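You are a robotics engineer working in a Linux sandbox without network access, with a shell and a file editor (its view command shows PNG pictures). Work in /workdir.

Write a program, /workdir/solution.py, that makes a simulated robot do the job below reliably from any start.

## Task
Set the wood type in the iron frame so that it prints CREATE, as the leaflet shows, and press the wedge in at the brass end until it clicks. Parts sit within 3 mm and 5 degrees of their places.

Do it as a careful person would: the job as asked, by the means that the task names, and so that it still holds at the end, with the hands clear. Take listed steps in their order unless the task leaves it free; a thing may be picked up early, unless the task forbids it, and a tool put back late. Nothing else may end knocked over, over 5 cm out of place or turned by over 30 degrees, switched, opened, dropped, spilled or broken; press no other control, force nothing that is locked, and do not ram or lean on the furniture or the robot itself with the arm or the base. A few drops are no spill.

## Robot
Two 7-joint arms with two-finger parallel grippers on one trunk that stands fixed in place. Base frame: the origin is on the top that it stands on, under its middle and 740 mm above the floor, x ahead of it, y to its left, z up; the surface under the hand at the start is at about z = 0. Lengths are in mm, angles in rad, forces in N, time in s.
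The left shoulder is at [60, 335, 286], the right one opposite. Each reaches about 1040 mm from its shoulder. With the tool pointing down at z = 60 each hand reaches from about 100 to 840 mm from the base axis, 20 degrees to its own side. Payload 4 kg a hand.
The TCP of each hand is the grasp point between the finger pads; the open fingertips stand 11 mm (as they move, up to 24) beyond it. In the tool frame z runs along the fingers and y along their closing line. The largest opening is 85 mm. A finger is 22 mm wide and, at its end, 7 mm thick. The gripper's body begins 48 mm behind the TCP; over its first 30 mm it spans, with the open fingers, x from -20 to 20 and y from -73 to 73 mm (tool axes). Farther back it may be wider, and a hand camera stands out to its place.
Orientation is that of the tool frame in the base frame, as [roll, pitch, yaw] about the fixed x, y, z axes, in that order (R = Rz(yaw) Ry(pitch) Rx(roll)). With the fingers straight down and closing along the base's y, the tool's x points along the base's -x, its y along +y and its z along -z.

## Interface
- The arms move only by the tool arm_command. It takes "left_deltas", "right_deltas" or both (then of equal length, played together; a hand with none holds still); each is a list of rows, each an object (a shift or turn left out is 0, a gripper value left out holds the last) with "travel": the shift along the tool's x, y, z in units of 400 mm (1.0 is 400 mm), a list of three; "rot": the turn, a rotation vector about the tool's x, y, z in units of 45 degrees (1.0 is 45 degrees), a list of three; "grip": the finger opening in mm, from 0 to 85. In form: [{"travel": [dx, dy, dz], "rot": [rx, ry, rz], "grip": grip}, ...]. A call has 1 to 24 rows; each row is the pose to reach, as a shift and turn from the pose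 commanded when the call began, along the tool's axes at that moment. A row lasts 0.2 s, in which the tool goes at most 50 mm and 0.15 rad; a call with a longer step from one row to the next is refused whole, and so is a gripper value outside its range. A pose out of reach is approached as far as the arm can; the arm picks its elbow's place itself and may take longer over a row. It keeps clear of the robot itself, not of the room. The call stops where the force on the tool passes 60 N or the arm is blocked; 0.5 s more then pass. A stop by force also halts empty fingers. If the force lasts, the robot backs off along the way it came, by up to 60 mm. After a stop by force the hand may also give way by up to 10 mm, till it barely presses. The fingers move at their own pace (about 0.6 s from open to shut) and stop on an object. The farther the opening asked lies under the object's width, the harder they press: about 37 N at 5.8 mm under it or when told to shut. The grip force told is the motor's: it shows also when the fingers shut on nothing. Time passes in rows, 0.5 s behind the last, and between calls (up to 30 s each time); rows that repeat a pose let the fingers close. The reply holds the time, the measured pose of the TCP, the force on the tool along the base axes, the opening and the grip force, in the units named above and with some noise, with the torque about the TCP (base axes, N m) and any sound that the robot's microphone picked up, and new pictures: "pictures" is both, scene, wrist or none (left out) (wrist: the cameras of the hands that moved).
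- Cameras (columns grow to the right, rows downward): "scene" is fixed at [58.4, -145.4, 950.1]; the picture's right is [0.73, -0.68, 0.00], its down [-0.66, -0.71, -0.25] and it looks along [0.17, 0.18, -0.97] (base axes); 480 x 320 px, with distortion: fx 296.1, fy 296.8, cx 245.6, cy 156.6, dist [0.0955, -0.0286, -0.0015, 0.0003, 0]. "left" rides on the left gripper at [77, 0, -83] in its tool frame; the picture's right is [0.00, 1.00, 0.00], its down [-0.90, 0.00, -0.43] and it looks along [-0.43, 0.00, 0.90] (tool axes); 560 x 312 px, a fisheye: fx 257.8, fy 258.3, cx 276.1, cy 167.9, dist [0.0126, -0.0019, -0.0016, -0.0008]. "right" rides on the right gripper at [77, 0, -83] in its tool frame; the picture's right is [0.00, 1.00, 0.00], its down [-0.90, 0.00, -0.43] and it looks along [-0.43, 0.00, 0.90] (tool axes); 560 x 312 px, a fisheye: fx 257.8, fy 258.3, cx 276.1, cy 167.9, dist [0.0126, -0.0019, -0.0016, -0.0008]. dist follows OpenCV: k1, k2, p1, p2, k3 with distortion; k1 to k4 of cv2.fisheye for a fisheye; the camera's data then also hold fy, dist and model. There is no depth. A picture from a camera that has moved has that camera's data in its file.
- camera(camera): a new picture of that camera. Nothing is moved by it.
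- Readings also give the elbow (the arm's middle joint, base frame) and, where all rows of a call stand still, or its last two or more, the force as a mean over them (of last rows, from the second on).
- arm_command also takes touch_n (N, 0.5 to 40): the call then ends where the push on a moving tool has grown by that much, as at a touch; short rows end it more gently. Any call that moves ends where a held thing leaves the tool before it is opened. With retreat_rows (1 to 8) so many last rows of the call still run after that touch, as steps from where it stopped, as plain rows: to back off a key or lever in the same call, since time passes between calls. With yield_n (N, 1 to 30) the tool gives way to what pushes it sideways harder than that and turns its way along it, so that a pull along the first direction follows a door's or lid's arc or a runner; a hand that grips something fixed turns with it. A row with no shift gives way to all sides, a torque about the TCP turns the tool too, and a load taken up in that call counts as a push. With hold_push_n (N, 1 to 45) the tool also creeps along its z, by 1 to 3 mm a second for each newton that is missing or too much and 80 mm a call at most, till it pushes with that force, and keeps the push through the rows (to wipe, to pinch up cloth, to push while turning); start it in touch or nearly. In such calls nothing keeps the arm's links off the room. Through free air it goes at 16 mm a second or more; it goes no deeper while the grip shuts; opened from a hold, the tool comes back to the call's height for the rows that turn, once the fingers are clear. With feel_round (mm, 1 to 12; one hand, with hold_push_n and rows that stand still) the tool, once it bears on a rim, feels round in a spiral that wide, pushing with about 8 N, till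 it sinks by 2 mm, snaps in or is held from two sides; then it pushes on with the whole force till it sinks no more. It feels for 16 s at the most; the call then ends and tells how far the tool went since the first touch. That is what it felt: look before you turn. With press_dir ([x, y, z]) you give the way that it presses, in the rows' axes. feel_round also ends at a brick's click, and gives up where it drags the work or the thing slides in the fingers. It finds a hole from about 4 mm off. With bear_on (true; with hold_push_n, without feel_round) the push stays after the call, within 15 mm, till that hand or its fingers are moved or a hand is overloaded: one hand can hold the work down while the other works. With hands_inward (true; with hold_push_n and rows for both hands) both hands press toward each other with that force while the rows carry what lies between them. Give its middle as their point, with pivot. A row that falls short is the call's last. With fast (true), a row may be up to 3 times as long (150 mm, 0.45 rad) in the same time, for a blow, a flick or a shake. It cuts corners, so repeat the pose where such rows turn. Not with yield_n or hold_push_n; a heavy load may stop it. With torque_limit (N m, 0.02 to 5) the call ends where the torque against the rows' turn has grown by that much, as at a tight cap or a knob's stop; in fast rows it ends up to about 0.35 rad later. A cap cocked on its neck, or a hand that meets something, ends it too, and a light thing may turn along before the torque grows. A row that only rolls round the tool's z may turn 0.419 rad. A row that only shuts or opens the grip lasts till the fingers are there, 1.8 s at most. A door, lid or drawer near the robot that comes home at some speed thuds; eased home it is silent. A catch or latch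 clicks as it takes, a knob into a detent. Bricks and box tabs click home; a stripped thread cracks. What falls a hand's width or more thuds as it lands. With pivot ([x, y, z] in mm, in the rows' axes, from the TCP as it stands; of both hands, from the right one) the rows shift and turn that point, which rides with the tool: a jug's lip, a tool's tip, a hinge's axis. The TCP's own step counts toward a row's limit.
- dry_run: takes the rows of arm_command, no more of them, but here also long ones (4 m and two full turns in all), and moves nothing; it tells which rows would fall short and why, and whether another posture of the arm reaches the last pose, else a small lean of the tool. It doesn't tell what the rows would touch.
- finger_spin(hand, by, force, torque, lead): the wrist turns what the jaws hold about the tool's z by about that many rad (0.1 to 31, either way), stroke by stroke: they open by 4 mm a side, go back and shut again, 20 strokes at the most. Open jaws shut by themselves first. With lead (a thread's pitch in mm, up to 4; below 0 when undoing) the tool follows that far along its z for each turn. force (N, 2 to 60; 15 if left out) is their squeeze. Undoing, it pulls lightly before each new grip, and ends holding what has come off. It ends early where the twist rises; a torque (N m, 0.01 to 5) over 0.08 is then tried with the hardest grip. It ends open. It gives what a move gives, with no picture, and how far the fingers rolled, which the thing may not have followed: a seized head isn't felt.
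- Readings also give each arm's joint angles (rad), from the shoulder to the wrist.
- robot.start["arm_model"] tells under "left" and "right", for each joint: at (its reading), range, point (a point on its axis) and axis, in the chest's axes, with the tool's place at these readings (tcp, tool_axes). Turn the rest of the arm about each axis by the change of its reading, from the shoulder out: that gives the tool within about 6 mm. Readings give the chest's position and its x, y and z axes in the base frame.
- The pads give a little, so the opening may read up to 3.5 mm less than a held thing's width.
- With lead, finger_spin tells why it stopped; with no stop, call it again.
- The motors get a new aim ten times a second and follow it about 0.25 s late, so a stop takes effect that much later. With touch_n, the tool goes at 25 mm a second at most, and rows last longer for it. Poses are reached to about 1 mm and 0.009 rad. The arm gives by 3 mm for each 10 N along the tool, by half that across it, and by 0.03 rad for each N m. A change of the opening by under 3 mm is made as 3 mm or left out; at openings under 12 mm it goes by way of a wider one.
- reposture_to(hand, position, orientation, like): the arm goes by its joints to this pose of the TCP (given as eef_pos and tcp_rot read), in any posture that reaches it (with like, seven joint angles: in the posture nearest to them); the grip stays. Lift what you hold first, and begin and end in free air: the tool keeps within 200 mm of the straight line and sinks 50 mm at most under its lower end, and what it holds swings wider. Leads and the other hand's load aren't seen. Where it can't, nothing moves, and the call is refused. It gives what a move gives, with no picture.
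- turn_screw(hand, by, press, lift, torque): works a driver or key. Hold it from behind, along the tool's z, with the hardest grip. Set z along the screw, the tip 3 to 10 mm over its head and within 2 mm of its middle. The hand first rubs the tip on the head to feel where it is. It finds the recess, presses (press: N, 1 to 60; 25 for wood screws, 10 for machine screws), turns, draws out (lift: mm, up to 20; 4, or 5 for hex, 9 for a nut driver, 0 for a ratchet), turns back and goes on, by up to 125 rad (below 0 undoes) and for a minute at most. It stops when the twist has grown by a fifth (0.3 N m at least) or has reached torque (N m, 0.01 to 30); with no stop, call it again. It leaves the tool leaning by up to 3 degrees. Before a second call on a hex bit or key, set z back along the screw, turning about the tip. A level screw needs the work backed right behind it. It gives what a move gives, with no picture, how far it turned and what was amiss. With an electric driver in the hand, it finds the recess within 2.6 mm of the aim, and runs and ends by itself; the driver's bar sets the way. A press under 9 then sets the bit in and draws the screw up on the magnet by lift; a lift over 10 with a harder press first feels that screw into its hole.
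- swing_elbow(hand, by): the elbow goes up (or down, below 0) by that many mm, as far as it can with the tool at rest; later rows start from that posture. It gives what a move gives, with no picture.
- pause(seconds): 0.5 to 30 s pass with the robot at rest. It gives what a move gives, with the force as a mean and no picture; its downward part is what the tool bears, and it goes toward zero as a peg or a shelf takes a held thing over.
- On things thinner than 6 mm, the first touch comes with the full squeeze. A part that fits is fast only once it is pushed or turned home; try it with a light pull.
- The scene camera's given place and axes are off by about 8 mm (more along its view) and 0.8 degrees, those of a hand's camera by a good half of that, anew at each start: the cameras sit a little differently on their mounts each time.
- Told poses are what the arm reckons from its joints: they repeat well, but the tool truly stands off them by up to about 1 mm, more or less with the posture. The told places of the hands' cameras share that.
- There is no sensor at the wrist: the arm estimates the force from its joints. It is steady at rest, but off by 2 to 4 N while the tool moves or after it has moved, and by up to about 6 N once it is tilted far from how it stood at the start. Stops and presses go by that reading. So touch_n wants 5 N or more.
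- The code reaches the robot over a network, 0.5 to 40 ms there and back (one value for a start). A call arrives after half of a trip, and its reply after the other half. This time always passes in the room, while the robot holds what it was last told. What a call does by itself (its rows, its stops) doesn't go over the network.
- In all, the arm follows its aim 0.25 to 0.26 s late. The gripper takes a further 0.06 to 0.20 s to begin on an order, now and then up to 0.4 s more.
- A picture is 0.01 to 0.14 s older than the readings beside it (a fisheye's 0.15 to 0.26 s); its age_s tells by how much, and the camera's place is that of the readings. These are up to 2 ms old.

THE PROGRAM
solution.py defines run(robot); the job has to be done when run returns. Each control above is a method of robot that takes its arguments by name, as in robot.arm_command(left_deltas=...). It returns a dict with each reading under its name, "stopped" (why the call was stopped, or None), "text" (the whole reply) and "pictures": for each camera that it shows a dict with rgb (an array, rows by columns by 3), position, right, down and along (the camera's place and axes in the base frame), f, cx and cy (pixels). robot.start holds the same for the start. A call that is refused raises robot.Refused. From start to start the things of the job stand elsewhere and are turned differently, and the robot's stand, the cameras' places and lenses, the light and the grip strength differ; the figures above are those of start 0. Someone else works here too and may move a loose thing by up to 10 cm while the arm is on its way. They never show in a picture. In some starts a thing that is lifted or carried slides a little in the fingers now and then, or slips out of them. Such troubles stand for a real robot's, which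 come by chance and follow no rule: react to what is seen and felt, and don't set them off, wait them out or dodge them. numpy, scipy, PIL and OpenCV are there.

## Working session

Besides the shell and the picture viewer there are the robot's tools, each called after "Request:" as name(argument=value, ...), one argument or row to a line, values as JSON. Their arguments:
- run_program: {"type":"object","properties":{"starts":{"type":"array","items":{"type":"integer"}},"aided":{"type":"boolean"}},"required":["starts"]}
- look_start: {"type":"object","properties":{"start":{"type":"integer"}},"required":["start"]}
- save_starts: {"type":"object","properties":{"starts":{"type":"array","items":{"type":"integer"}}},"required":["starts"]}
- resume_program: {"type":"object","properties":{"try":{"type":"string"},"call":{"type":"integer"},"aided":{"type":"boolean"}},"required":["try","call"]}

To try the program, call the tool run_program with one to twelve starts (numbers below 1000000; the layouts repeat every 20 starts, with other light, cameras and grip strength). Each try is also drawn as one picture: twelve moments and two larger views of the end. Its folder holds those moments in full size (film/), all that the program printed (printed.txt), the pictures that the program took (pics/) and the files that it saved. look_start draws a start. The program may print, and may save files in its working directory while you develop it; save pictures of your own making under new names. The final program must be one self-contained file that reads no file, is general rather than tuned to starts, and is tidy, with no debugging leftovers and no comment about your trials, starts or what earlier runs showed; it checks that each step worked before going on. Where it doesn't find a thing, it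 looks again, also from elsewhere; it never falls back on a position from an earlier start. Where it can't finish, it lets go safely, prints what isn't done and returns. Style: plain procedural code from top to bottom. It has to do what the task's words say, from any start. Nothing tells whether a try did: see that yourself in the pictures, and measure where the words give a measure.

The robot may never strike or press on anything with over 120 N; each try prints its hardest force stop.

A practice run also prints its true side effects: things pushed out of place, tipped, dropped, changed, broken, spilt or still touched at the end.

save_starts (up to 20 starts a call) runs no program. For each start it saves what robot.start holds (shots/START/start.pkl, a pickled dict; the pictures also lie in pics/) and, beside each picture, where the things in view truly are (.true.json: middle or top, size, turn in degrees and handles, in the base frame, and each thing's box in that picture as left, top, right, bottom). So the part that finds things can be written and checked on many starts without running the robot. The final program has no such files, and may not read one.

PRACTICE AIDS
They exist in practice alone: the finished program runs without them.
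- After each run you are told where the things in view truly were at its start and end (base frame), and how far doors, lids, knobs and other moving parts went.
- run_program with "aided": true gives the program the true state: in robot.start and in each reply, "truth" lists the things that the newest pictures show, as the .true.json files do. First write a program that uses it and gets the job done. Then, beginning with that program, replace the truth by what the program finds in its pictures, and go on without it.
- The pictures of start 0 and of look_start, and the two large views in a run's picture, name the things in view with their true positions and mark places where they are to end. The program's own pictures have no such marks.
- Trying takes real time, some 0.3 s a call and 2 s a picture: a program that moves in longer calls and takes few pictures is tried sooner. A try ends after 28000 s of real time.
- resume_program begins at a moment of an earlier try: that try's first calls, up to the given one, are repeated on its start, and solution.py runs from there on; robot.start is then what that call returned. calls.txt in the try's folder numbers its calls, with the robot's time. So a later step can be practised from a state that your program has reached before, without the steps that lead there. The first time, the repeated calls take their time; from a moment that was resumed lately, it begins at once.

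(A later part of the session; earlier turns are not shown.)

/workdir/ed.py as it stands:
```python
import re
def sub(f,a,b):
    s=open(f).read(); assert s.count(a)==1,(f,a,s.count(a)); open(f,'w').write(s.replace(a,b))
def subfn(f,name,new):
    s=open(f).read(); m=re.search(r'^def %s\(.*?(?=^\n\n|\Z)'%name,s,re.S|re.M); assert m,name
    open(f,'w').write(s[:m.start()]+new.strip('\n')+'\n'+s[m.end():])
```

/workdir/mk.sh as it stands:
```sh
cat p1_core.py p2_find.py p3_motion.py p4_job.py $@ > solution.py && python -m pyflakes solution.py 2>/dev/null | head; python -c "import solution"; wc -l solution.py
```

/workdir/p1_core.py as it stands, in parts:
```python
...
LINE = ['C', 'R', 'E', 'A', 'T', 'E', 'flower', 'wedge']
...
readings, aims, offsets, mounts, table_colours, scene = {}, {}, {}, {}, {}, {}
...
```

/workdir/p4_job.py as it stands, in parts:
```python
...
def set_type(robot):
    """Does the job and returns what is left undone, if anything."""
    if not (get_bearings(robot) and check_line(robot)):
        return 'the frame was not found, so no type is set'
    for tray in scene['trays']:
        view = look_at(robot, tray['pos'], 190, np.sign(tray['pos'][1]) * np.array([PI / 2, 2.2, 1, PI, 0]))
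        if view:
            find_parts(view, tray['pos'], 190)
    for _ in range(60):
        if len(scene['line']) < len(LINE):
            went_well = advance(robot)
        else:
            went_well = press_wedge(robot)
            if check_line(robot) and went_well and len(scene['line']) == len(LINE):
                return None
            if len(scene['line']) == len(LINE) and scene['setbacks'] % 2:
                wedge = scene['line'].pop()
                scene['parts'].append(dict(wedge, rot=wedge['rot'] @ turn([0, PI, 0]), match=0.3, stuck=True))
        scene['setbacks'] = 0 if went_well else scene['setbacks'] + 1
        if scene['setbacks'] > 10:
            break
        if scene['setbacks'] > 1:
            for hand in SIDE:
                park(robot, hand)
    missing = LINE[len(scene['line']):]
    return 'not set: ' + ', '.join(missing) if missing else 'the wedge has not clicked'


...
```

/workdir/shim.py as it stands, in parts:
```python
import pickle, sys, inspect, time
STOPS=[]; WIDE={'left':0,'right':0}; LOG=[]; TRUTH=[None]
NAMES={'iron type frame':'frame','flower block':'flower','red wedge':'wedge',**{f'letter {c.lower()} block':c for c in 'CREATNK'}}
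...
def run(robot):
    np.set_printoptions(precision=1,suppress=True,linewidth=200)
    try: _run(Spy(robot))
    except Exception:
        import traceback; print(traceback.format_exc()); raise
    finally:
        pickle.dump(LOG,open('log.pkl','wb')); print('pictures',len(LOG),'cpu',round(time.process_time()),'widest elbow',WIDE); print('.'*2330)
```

View /workdir/tmp/a.png

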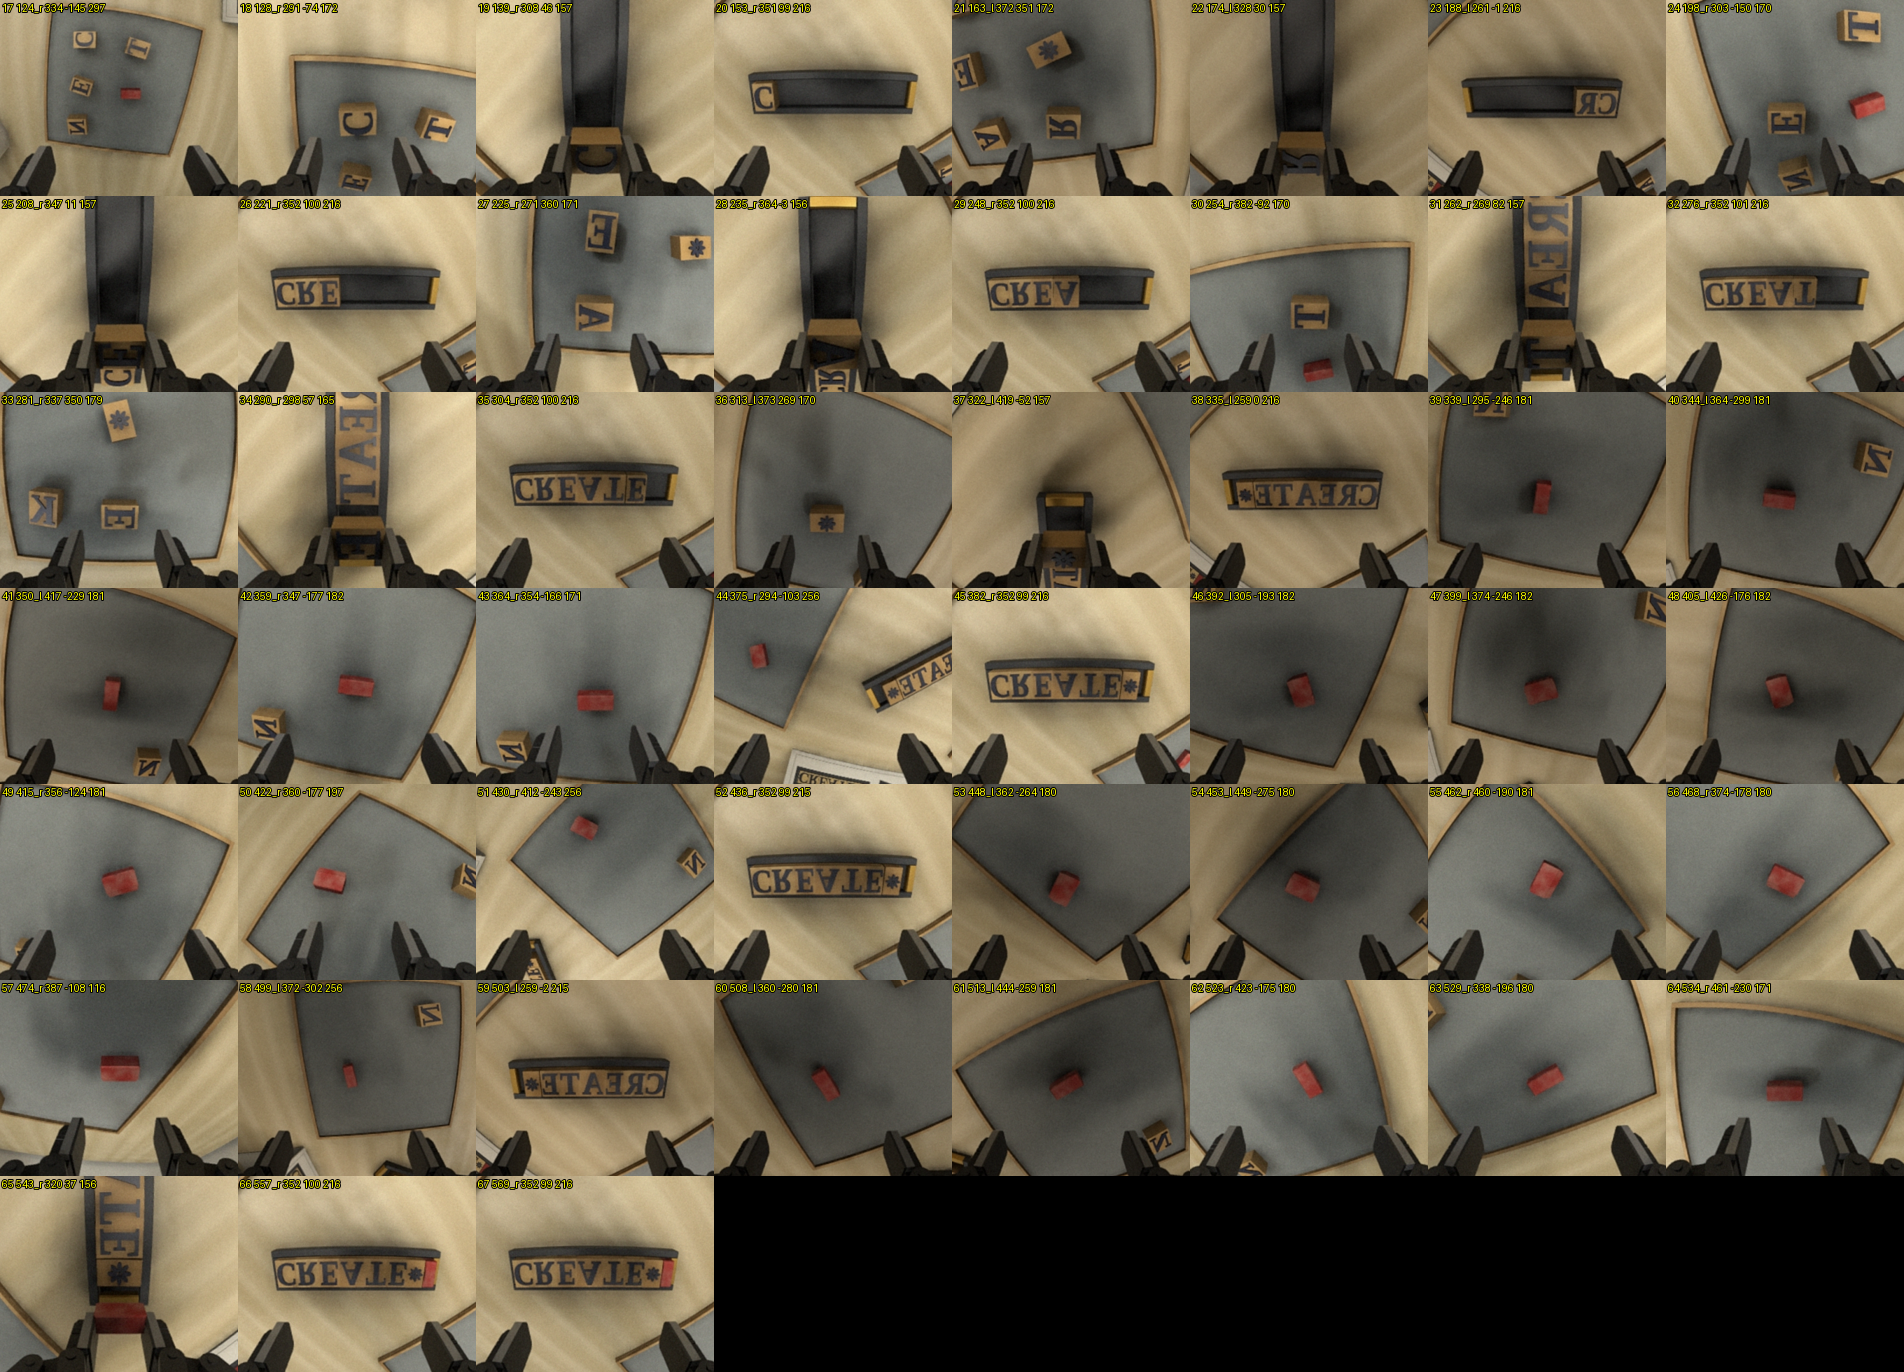

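View /workdir/tmp/b.png

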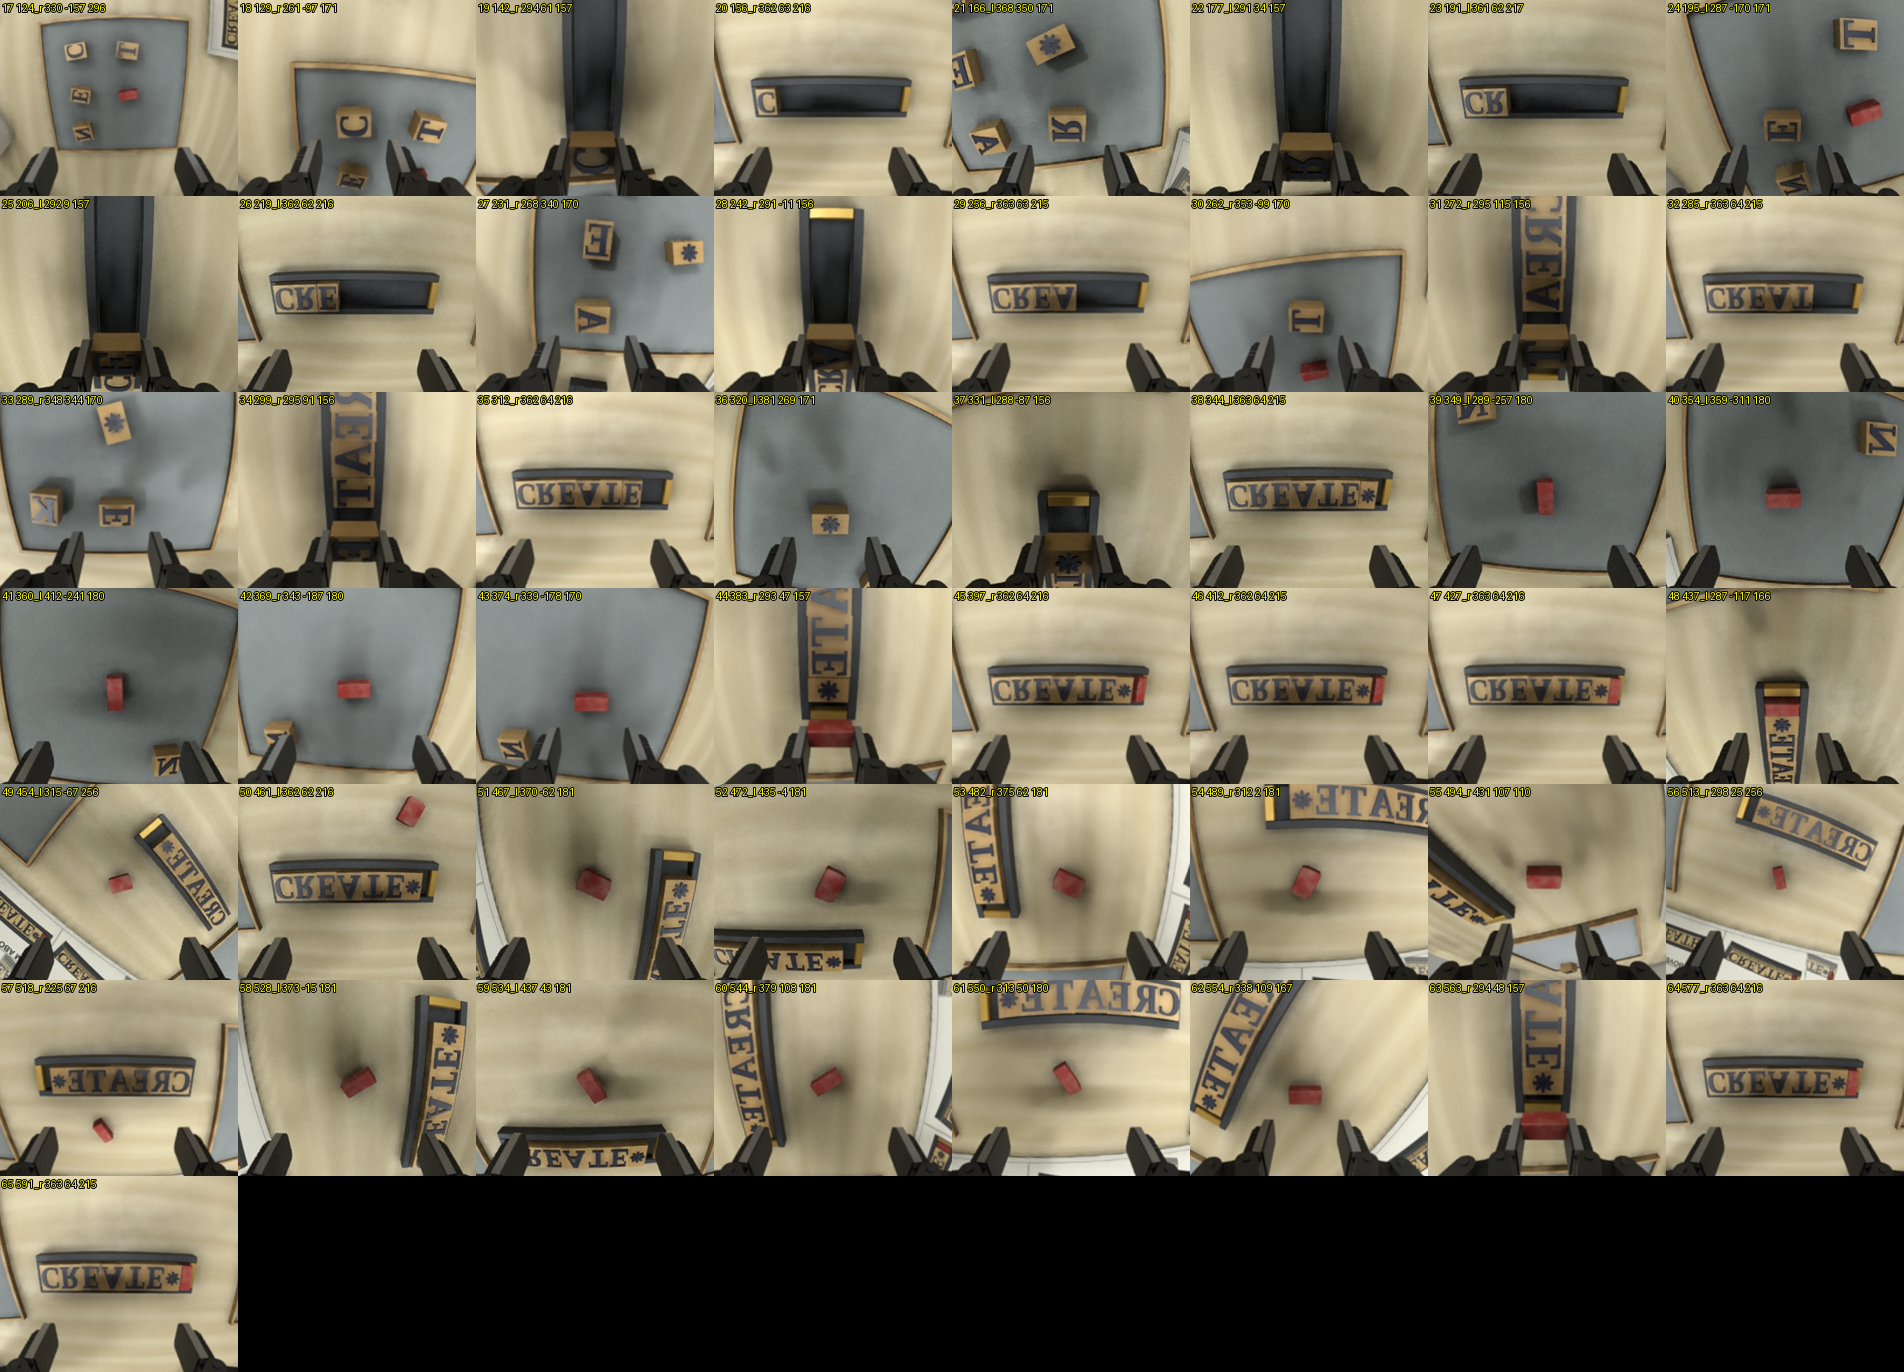

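```bash
cd /workdir && sed -n '342,400p' runs/031_start7706/calls.txt | tr '\n' ';'; echo; sed -n '515,544p' runs/031_start7706/calls.txt | tr '\n' ';'; python - <<'E'
from PIL import Image
d='runs/031_start7706/pics/'
import glob
fs=[glob.glob(d+'%d_*.png'%n)[0] for n in (397,412,427,577,591)]
W=Image.new('RGB',(1500,960))
for i,f in enumerate(fs): W.paste(Image.open(f).convert('RGB').crop((300,80,425,200)).resize((500,480),Image.BICUBIC),(500*(i%3),480*(i//3)))
W.save('tmp/a.png')
E
```

```text
342 451.1 s camera;343 451.9 s arm_command;344 453.4 s arm_command;345 455.7 s arm_command;346 456.8 s arm_command;347 458.9 s arm_command;348 459.9 s arm_command;349 461.7 s arm_command;350 462.7 s arm_command;351 462.7 s dry_run;352 465.6 s arm_command;353 466.5 s arm_command;354 467.5 s pause;355 467.5 s camera;356 468.2 s dry_run;357 471.1 s arm_command;358 471.9 s arm_command;359 473.8 s arm_command;360 478.3 s arm_command;361 482.8 s arm_command;362 487.4 s arm_command;363 488.9 s arm_command;364 490.1 s arm_command;365 490.2 s dry_run;366 493.1 s arm_command;367 493.9 s arm_command;368 494.9 s pause;369 494.9 s camera;370 495.6 s dry_run;371 498.6 s arm_command;372 499.3 s arm_command;373 501.2 s arm_command;374 505.7 s arm_command;375 510.3 s arm_command;376 514.8 s arm_command;377 516.5 s arm_command;378 517.6 s arm_command;379 517.7 s dry_run;380 520.6 s arm_command;381 521.3 s arm_command;382 522.4 s pause;383 522.4 s camera;384 524.0 s arm_command;385 524.7 s arm_command;386 526.3 s arm_command;387 534.2 s reposture_to;388 535.3 s dry_run;389 537.0 s arm_command;390 538.7 s arm_command;391 540.5 s arm_command;392 541.6 s pause;393 541.6 s camera;394 543.2 s arm_command;395 545.5 s arm_command;396 546.6 s arm_command;397 547.9 s arm_command;398 550.7 s arm_command;399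 553.4 s arm_command;400 555.9 s arm_command;
515 716.3 s arm_command;516 718.5 s arm_command;517 719.6 s arm_command;518 721.7 s arm_command;519 722.8 s arm_command;520 724.1 s arm_command;521 725.0 s arm_command;522 725.1 s dry_run;523 728.0 s arm_command;524 729.0 s swing_elbow;525 729.7 s arm_command;526 730.8 s pause;527 730.8 s camera;528 732.6 s swing_elbow;529 732.6 s dry_run;530 735.5 s arm_command;531 736.2 s arm_command;532 738.1 s arm_command;533 742.7 s arm_command;534 744.4 s arm_command;535 745.3 s arm_command;536 745.3 s dry_run;537 748.3 s arm_command;538 749.1 s arm_command;539 750.1 s pause;540 750.1 s camera;541 752.0 s arm_command;542 752.7 s arm_command;543 754.2 s arm_command;544 762.1 s reposture_to;
```

View /workdir/tmp/a.png

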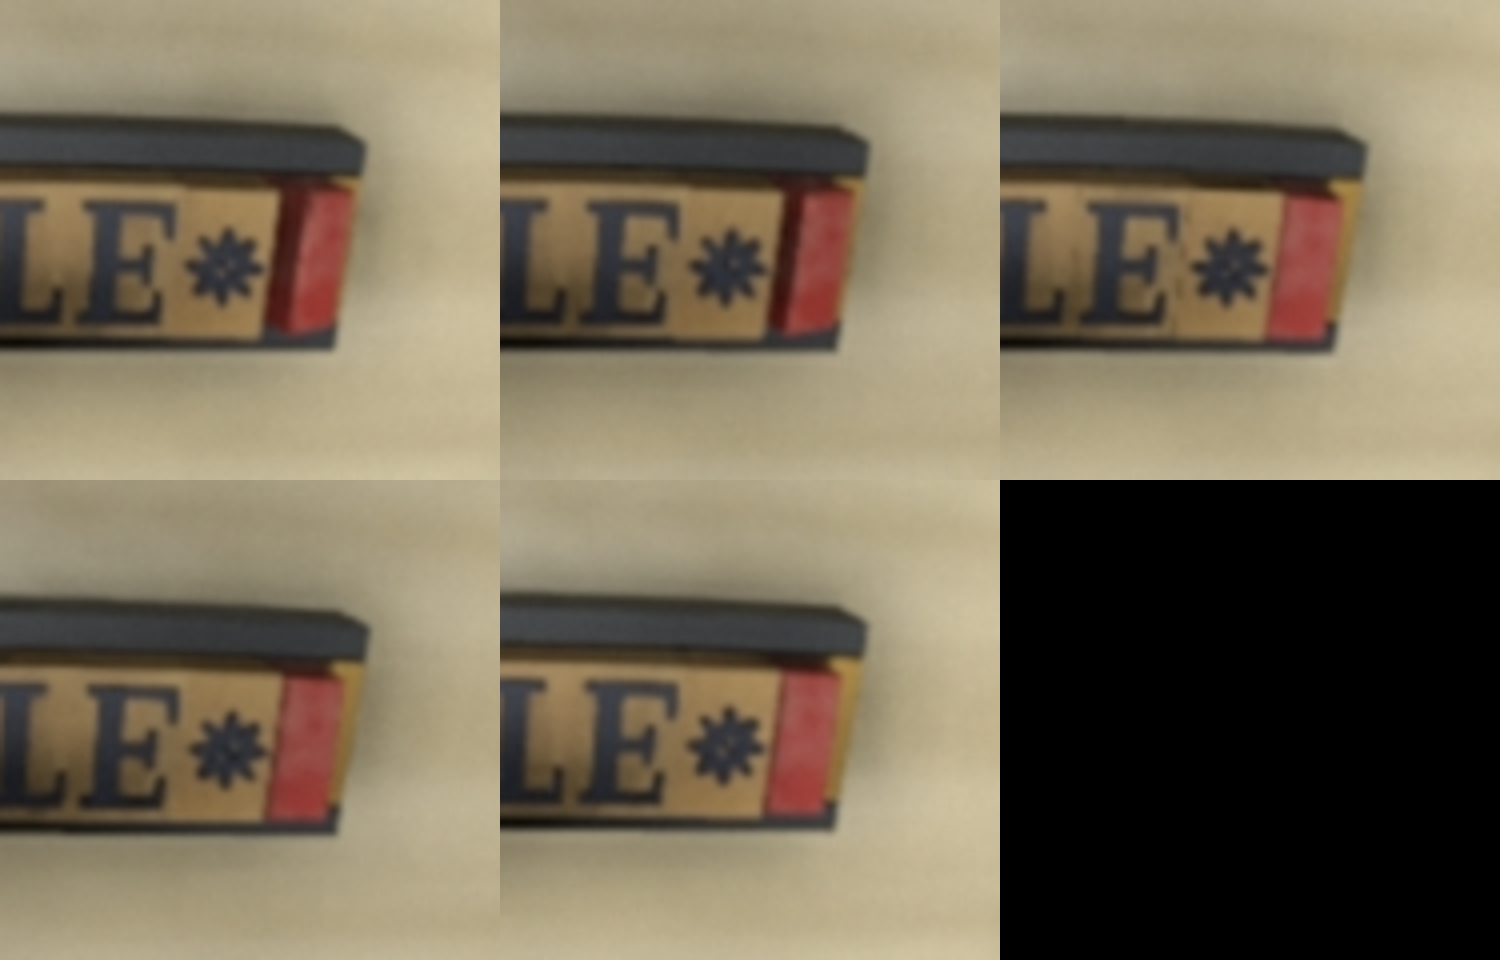

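```bash
cd /workdir && cat > probe_press.py <<'E'


def run(robot):
    print(robot.start['text'])
    r = robot.camera(camera='scene')
    for t in r.get('truth', []):
        if any(k in t['name'] for k in ('wedge', 'flower', 'frame', 'block')): print({k: v for k, v in t.items() if k != 'box'})
E
sh mk.sh probe_press.py
```

```text
1336 solution.py
```

Request:
resume_program(
  try="031_start7706",
  call=355,
  aided=true,
)

```text
start 7706: the program ran to its end; ended at 468 s after 1 calls; force stops 0; side effects: none; picture: runs/032_start7706/film.png
truly, at the start (base frame, mm): iron type frame middle [292.0, 65.0, 9.0], turned 88.0 degrees; letter c block middle [268.0, -176.0, 17.0], turned -82.0 degrees; letter r block middle [360.0, 275.0, 17.0], turned -95.0 degrees; letter e block middle [273.0, 337.0, 17.0], turned 5.0 degrees; letter a block middle [281.0, 266.0, 17.0], turned -81.0 degrees; letter t block middle [346.0, -176.0, 17.0], turned 84.0 degrees; letter e block middle [272.0, -248.0, 17.0], turned -100.0 degrees; flower block middle [354.0, 346.0, 17.0], turned -70.0 degrees; red wedge middle [350.0, -248.0, 16.0], turned -80.0 degrees; word stamp leaflet middle [584.0, 39.0, 133.0], turned -90.0 degrees; wedge tray middle [330.0, -244.0, 6.0], turned -88.0 degrees; letter tray middle [334.0, 343.0, 6.0], turned -85.0 degrees; letter n block middle [272.0, -318.0, 17.0], turned -79.0 degrees; letter k block middle [272.0, 407.0, 17.0], turned -92.0 degrees
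truly, at the end (base frame, mm): iron type frame middle [292.0, 65.0, 9.0], turned 88.0 degrees; letter c block middle [294.0, 144.0, 20.0], turned 88.0 degrees; letter r block middle [293.0, 119.0, 20.0], turned 88.0 degrees; letter e block middle [291.0, 21.0, 20.0], turned 88.0 degrees; letter a block middle [292.0, 70.0, 20.0], turned 88.0 degrees; letter t block middle [292.0, 44.0, 20.0], turned 88.0 degrees; letter e block middle [293.0, 95.0, 20.0], turned 88.0 degrees; flower block middle [290.0, 0.0, 20.0], turned -92.0 degrees; red wedge middle [291.0, -18.0, 19.0], turned -92.0 degrees; word stamp leaflet middle [584.0, 39.0, 133.0], turned -90.0 degrees; letter tray middle [334.0, 343.0, 6.0], turned -85.0 degrees; wedge tray middle [330.0, -244.0, 6.0], turned -88.0 degrees; letter k block middle [272.0, 407.0, 17.0], turned -92.0 degrees; letter n block middle [272.0, -318.0, 17.0], turned -79.0 degrees; pink t-shirt middle [315.0, 607.0, 22.0], its own corners (two of the hem, then the upper outer ends) [[338.0, 557.0, 3.0], [309.0, 611.0, 2.0], [377.0, 640.0, 1.0], [200.0, 563.0, 2.0]], the middle of its top edge [280.0, 652.0, 2.0], 22% lying open
taken
{'name': 'iron type frame', 'centre': [292.0, 65.0, 9.0], 'size': [198.0, 50.0, 18.0], 'yaw': 88.0, 'tilt': 0, 'foot_top_z': [0.0, 18.0]}
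{'name': 'letter c block', 'centre': [294.0, 144.0, 20.0], 'size': [24.0, 32.0, 23.0], 'yaw': 88.0, 'tilt': 0, 'foot_top_z': [8.0, 31.0]}
{'name': 'letter r block', 'centre': [293.0, 119.0, 20.0], 'size': [26.0, 32.0, 23.0], 'yaw': 88.0, 'tilt': 0, 'foot_top_z': [8.0, 31.0]}
{'name': 'letter e block', 'centre': [291.0, 21.0, 20.0], 'size': [22.0, 32.0, 23.0], 'yaw': 88.0, 'tilt': 0, 'foot_top_z': [8.0, 31.0]}
{'name': 'letter a block', 'centre': [292.0, 70.0, 20.0], 'size': [27.0, 32.0, 23.0], 'yaw': 88.0, 'tilt': 0, 'foot_top_z': [8.0, 31.0]}
{'name': 'letter t block', 'centre': [292.0, 44.0, 20.0], 'size': [24.0, 32.0, 23.0], 'yaw': 88.0, 'tilt': 0, 'foot_top_z': [8.0, 31.0]}
{'name': 'letter e block', 'centre': [293.0, 95.0, 20.0], 'size': [22.0, 32.0, 23.0], 'yaw': 88.0, 'tilt': 0, 'foot_top_z': [8.0, 31.0]}
{'name': 'flower block', 'centre': [290.0, 0.0, 20.0], 'size': [20.0, 32.0, 23.0], 'yaw': -92.0, 'tilt': 0, 'foot_top_z': [8.0, 31.0]}
{'name': 'red wedge', 'centre': [291.0, -18.0, 19.0], 'size': [14.0, 31.0, 21.0], 'yaw': -92.0, 'tilt': 24, 'foot_top_z': [7.0, 32.0]}
{'name': 'wedge tray', 'centre': [330.0, -244.0, 6.0], 'size': [250.0, 250.0, 11.0], 'yaw': -88.0, 'tilt': 0, 'foot_top_z': [0.0, 11.0]}
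{'name': 'letter k block', 'centre': [272.0, 407.0, 17.0], 'size': [28.0, 32.0, 23.0], 'yaw': -92.0, 'tilt': 0, 'foot_top_z': [6.0, 29.0]}
{'name': 'letter n block', 'centre': [272.0, -318.0, 17.0], 'size': [29.0, 32.0, 23.0], 'yaw': -79.0, 'tilt': 0, 'foot_top_z': [6.0, 29.0]}
```

```bash
cd /workdir && cat > probe_press.py <<'E'


def run(robot):
    s = robot.start
    print({k: s.get(k) for k in ('right_eef_pos', 'right_tcp_rot', 'right_wrist_force', 'heard', 'stopped')})
    def show(r):
        for t in r.get('truth', []):
            if any(k in t['name'] for k in ('red wedge', 'flower', 'frame')): print({k: v for k, v in t.items() if k in ('name','centre','tilt','foot_top_z')})
    show(robot.camera(camera='right'))
    show(robot.camera(camera='scene'))
    for i in range(4):
        r = robot.arm_command(right_deltas=[{'travel': [0, 0, -3 / 400]}], pictures='both')
        print({k: r.get(k) for k in ('right_eef_pos', 'right_wrist_force', 'heard', 'stopped')})
        show(r)
E
sh mk.sh probe_press.py
```

```text
1343 solution.py
```

Request:
resume_program(
  try="031_start7706",
  call=376,
  aided=true,
)

```text
start 7706: the program ran to its end; ended at 518 s after 6 calls; force stops 0; side effects: type flower6 is still touched; type wedge is still touched; picture: runs/033_start7706/film.png
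truly, at the start (base frame, mm): iron type frame middle [292.0, 65.0, 9.0], turned 88.0 degrees; letter c block middle [268.0, -176.0, 17.0], turned -82.0 degrees; letter r block middle [360.0, 275.0, 17.0], turned -95.0 degrees; letter e block middle [273.0, 337.0, 17.0], turned 5.0 degrees; letter a block middle [281.0, 266.0, 17.0], turned -81.0 degrees; letter t block middle [346.0, -176.0, 17.0], turned 84.0 degrees; letter e block middle [272.0, -248.0, 17.0], turned -100.0 degrees; flower block middle [354.0, 346.0, 17.0], turned -70.0 degrees; red wedge middle [350.0, -248.0, 16.0], turned -80.0 degrees; word stamp leaflet middle [584.0, 39.0, 133.0], turned -90.0 degrees; wedge tray middle [330.0, -244.0, 6.0], turned -88.0 degrees; letter tray middle [334.0, 343.0, 6.0], turned -85.0 degrees; letter n block middle [272.0, -318.0, 17.0], turned -79.0 degrees; letter k block middle [272.0, 407.0, 17.0], turned -92.0 degrees
truly, at the end (base frame, mm): iron type frame middle [292.0, 65.0, 9.0], turned 89.0 degrees; letter c block middle [294.0, 144.0, 20.0], turned 89.0 degrees; letter r block middle [294.0, 119.0, 20.0], turned 89.0 degrees; letter e block middle [292.0, 23.0, 20.0], turned 89.0 degrees; letter a block middle [292.0, 71.0, 20.0], turned 89.0 degrees; letter t block middle [292.0, 46.0, 20.0], turned 89.0 degrees; letter e block middle [293.0, 95.0, 20.0], turned 89.0 degrees; flower block middle [291.0, 2.0, 20.0], turned -91.0 degrees; red wedge middle [291.0, -16.0, 19.0], turned -91.0 degrees; wedge tray middle [330.0, -244.0, 6.0], turned -88.0 degrees; word stamp leaflet middle [584.0, 39.0, 133.0], turned -90.0 degrees; letter n block middle [272.0, -318.0, 17.0], turned -79.0 degrees; letter tray middle [334.0, 343.0, 6.0], turned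 -85.0 degrees; letter k block middle [272.0, 407.0, 17.0], turned -92.0 degrees; pink t-shirt middle [315.0, 607.0, 22.0], its own corners (two of the hem, then the upper outer ends) [[338.0, 557.0, 3.0], [309.0, 611.0, 2.0], [377.0, 640.0, 1.0], [200.0, 563.0, 2.0]], the middle of its top edge [280.0, 652.0, 2.0], 22% lying open
{'right_eef_pos': [291.2, -16.1, 52.8], 'right_tcp_rot': [3.138, -0.025, 1.548], 'right_wrist_force': [-4.9, -4.0, 45.9], 'heard': None, 'stopped': None}
{'name': 'iron type frame', 'centre': [292.0, 65.0, 9.0], 'tilt': 0, 'foot_top_z': [0.0, 18.0]}
{'name': 'flower block', 'centre': [291.0, 3.0, 20.0], 'tilt': 1, 'foot_top_z': [8.0, 31.0]}
{'name': 'red wedge', 'centre': [291.0, -15.0, 19.0], 'tilt': 3, 'foot_top_z': [8.0, 30.0]}
{'name': 'iron type frame', 'centre': [292.0, 65.0, 9.0], 'tilt': 0, 'foot_top_z': [0.0, 18.0]}
{'name': 'flower block', 'centre': [291.0, 3.0, 20.0], 'tilt': 1, 'foot_top_z': [8.0, 31.0]}
{'name': 'red wedge', 'centre': [291.0, -15.0, 19.0], 'tilt': 3, 'foot_top_z': [8.0, 30.0]}
{'right_eef_pos': [291.2, -16.1, 52.8], 'right_wrist_force': [-4.0, -2.2, 38.4], 'heard': None, 'stopped': None}
{'name': 'iron type frame', 'centre': [292.0, 65.0, 9.0], 'tilt': 0, 'foot_top_z': [0.0, 18.0]}
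{'name': 'flower block', 'centre': [291.0, 3.0, 20.0], 'tilt': 1, 'foot_top_z': [8.0, 31.0]}
{'name': 'red wedge', 'centre': [291.0, -15.0, 19.0], 'tilt': 3, 'foot_top_z': [8.0, 30.0]}
{'right_eef_pos': [291.2, -16.2, 52.9], 'right_wrist_force': [-3.1, -1.0, 32.2], 'heard': None, 'stopped': None}
{'name': 'iron type frame', 'centre': [292.0, 65.0, 9.0], 'tilt': 0, 'foot_top_z': [0.0, 18.0]}
{'name': 'flower block', 'centre': [291.0, 3.0, 20.0], 'tilt': 1, 'foot_top_z': [8.0, 31.0]}
{'name': 'red wedge', 'centre': [291.0, -15.0, 19.0], 'tilt': 3, 'foot_top_z': [8.0, 30.0]}
{'right_eef_pos': [291.2, -16.6, 53.1], 'right_wrist_force': [-1.9, -0.2, 25.8], 'heard': None, 'stopped': None}
{'name': 'iron type frame', 'centre': [292.0, 65.0, 9.0], 'tilt': 0, 'foot_top_z': [0.0, 18.0]}
{'name': 'flower block', 'centre': [291.0, 2.0, 20.0], 'tilt': 1, 'foot_top_z': [8.0, 32.0]}
{'name': 'red wedge', 'centre': [291.0, -16.0, 19.0], 'tilt': 5, 'foot_top_z': [8.0, 30.0]}
{'right_eef_pos': [290.9, -17.8, 53.7], 'right_wrist_force': [-1.6, 0.3, 18.9], 'heard': None, 'stopped': None}
{'name': 'iron type frame', 'centre': [292.0, 65.0, 9.0], 'tilt': 0, 'foot_top_z': [0.0, 18.0]}
{'name': 'flower block', 'centre': [291.0, 2.0, 20.0], 'tilt': 2, 'foot_top_z': [8.0, 32.0]}
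{'name': 'red wedge', 'centre': [291.0, -16.0, 19.0], 'tilt': 7, 'foot_top_z': [8.0, 30.0]}
```

```bash
cd /workdir && python - <<'E'
from ed import *
sub('p4_job.py',"if len(scene['line']) == len(LINE) and scene['setbacks'] % 2:","if len(scene['line']) == len(LINE) and scene['setbacks'] % 3 == 2:")
E
sed -i "s/print('.'\*2330)/print('.'*int(PAD))/; s/^STOPS=\[\];/PAD=10; STOPS=[];/" shim.py; sh mk.sh shim.py
```

```text
1402 solution.py
```

Request:
resume_program(
  try="031_start7706",
  call=355,
  aided=true,
)

```text
start 7706: the program ran to its end; ended at 695 s after 153 calls; force stops 0; side effects: none; picture: runs/034_start7706/film.png
truly, at the start (base frame, mm): iron type frame middle [292.0, 65.0, 9.0], turned 88.0 degrees; letter c block middle [268.0, -176.0, 17.0], turned -82.0 degrees; letter r block middle [360.0, 275.0, 17.0], turned -95.0 degrees; letter e block middle [273.0, 337.0, 17.0], turned 5.0 degrees; letter a block middle [281.0, 266.0, 17.0], turned -81.0 degrees; letter t block middle [346.0, -176.0, 17.0], turned 84.0 degrees; letter e block middle [272.0, -248.0, 17.0], turned -100.0 degrees; flower block middle [354.0, 346.0, 17.0], turned -70.0 degrees; red wedge middle [350.0, -248.0, 16.0], turned -80.0 degrees; word stamp leaflet middle [584.0, 39.0, 133.0], turned -90.0 degrees; wedge tray middle [330.0, -244.0, 6.0], turned -88.0 degrees; letter tray middle [334.0, 343.0, 6.0], turned -85.0 degrees; letter n block middle [272.0, -318.0, 17.0], turned -79.0 degrees; letter k block middle [272.0, 407.0, 17.0], turned -92.0 degrees
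truly, at the end (base frame, mm): iron type frame middle [292.0, 65.0, 9.0], turned 89.0 degrees; letter c block middle [294.0, 144.0, 20.0], turned 89.0 degrees; letter r block middle [294.0, 119.0, 20.0], turned 89.0 degrees; letter e block middle [291.0, 21.0, 20.0], turned 89.0 degrees; letter a block middle [292.0, 70.0, 20.0], turned 89.0 degrees; letter t block middle [292.0, 44.0, 20.0], turned 89.0 degrees; letter e block middle [293.0, 94.0, 20.0], turned 89.0 degrees; flower block middle [291.0, 0.0, 20.0], turned -92.0 degrees; red wedge middle [290.0, -18.0, 19.0], turned -91.0 degrees; letter k block middle [272.0, 407.0, 17.0], turned -92.0 degrees; letter tray middle [334.0, 343.0, 6.0], turned -85.0 degrees; pink t-shirt middle [315.0, 607.0, 22.0], its own corners (two of the hem, then the upper outer ends) [[338.0, 557.0, 3.0], [309.0, 611.0, 2.0], [377.0, 640.0, 1.0], [200.0, 563.0, 2.0]], the middle of its top edge [280.0, 652.0, 2.0], 22% lying open; letter n block middle [272.0, -318.0, 17.0], turned -79.0 degrees
 -104.0, 636.9] [ 0.3 -0.2  0.2]
    swing r [105.9, -104.8, 639.0] -> [128.9, -119.8, 644.1] [0.3 1.1 0.1]
    swing r [98.0, -33.0, 581.0] -> [149.0, -61.8, 597.1] [0.1 0.1 0.1]
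  calibrate frame(293.0 65.9 9.0 88° m0.89 s0.68)
     fit check_line frame [-0.1  0.2] -0.2° m0.82
  line C-1 R-0 E-1 A-0 T-1 E-2 f-1 w+0
    swing reposture right None [ 0.8  0.4  0.1  1.3 -0.   1.5 -1.1] [-0.3  0.2  0.   1.3 -0.   1.6  1.6] 9.0
    swing park right True [-0.3  0.2  0.   1.3 -0.   1.6  1.6]
  find_parts K(271.9 407.4 16.5 -90° s0.91)
    swing reposture left None [-0.1  0.  -0.1  1.7  0.   1.4  1.6] [-0.3  0.2  0.   1.3  0.   1.6  1.6] 1.6
    swing park left True [-0.3  0.2  0.   1.3  0.   1.6  1.6]
  find_parts N(272.7 -317.3 16.5 -80° s0.87)
    >#109 press_wedge r None  [291.5, -18.1, 54.1] [-2.0, -1.5, 27.0] 25
    >#110 press_wedge r None  [291.6, -16.9, 53.6] [-2.2, -2.0, 35.6] 36
    >#111 press_wedge r None  [291.6, -16.2, 53.2] [-3.7, -3.9, 44.8] 45
    SHORT #112 rise right [291.7 -16.4  70.   -1.6   0. ] [291.1 -21.4  49.6  -1.6   0. ] [ 0.7  0.6 -0.3  2.   0.3  0.6  0.4] [235.1, -190.0, 641.9]
  press_wedge False
     fit check_line frame [ 0.3 -0.1] 0.1° m0.78
  line C-1 R+0 E-1 A-1 T-1 E-2 f-2 w-0
    >#123 press_wedge r None  [291.0, -17.4, 53.7] [-4.3, -2.6, 25.6] 25
    >#124 press_wedge r None  [291.0, -16.5, 53.2] [-6.5, -3.4, 34.9] 36
    >#125 press_wedge r None  [291.1, -16.2, 52.9] [-8.0, -5.9, 44.3] 45
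    SHORT #126 rise right [291.2 -16.4  70.   -1.6   0. ] [291.1 -21.6  50.3  -1.6  -0. ] [ 0.7  0.6 -0.3  2.   0.3  0.6  0.3] [237.2, -191.0, 641.2]
  press_wedge False
     fit check_line frame [ 0.  -0.1] 0.1° m0.79
  line C-1 R+0 E-1 A-1 T-1 E-2 f-1 w-0
    swing reposture right None [ 0.9  0.4  0.2  1.3 -0.1  1.5 -1. ] [-0.3  0.2  0.   1.3 -0.   1.6  1.6] 8.9
    swing park right True [-0.3  0.2  0.   1.3 -0.   1.6  1.6]
    >#142 press_wedge l None snap [293.0, -22.8, 52.7] [-0.5, 3.3, 26.0] 25
    SHORT #143 rise left [293.2 -22.8  70.    1.5  -0. ] [291.2 -22.9  58.9   1.5   0. ] [ 0.7  0.6 -0.3  1.9  0.3  0.7  0.3] [238.8, 172.9, 633.0]
  press_wedge True
     fit check_line frame [-0.2 -0. ] 0.2° m0.83
  line C+0 R+0 E-1 A-0 T-1 E-1 f-1 w-0
    swing reposture left None [ 0.8  0.3  0.1  1.4 -0.   1.5 -0.8] [-0.3  0.2  0.   1.3 -0.   1.6  1.6] 7.6
    swing park left True [-0.3  0.2  0.   1.3 -0.   1.6  1.6]
CREATE is set and the wedge has clicked.
pictures 21 cpu 10 widest elbow {'left': 358.2, 'right': 358.1}
..........
```

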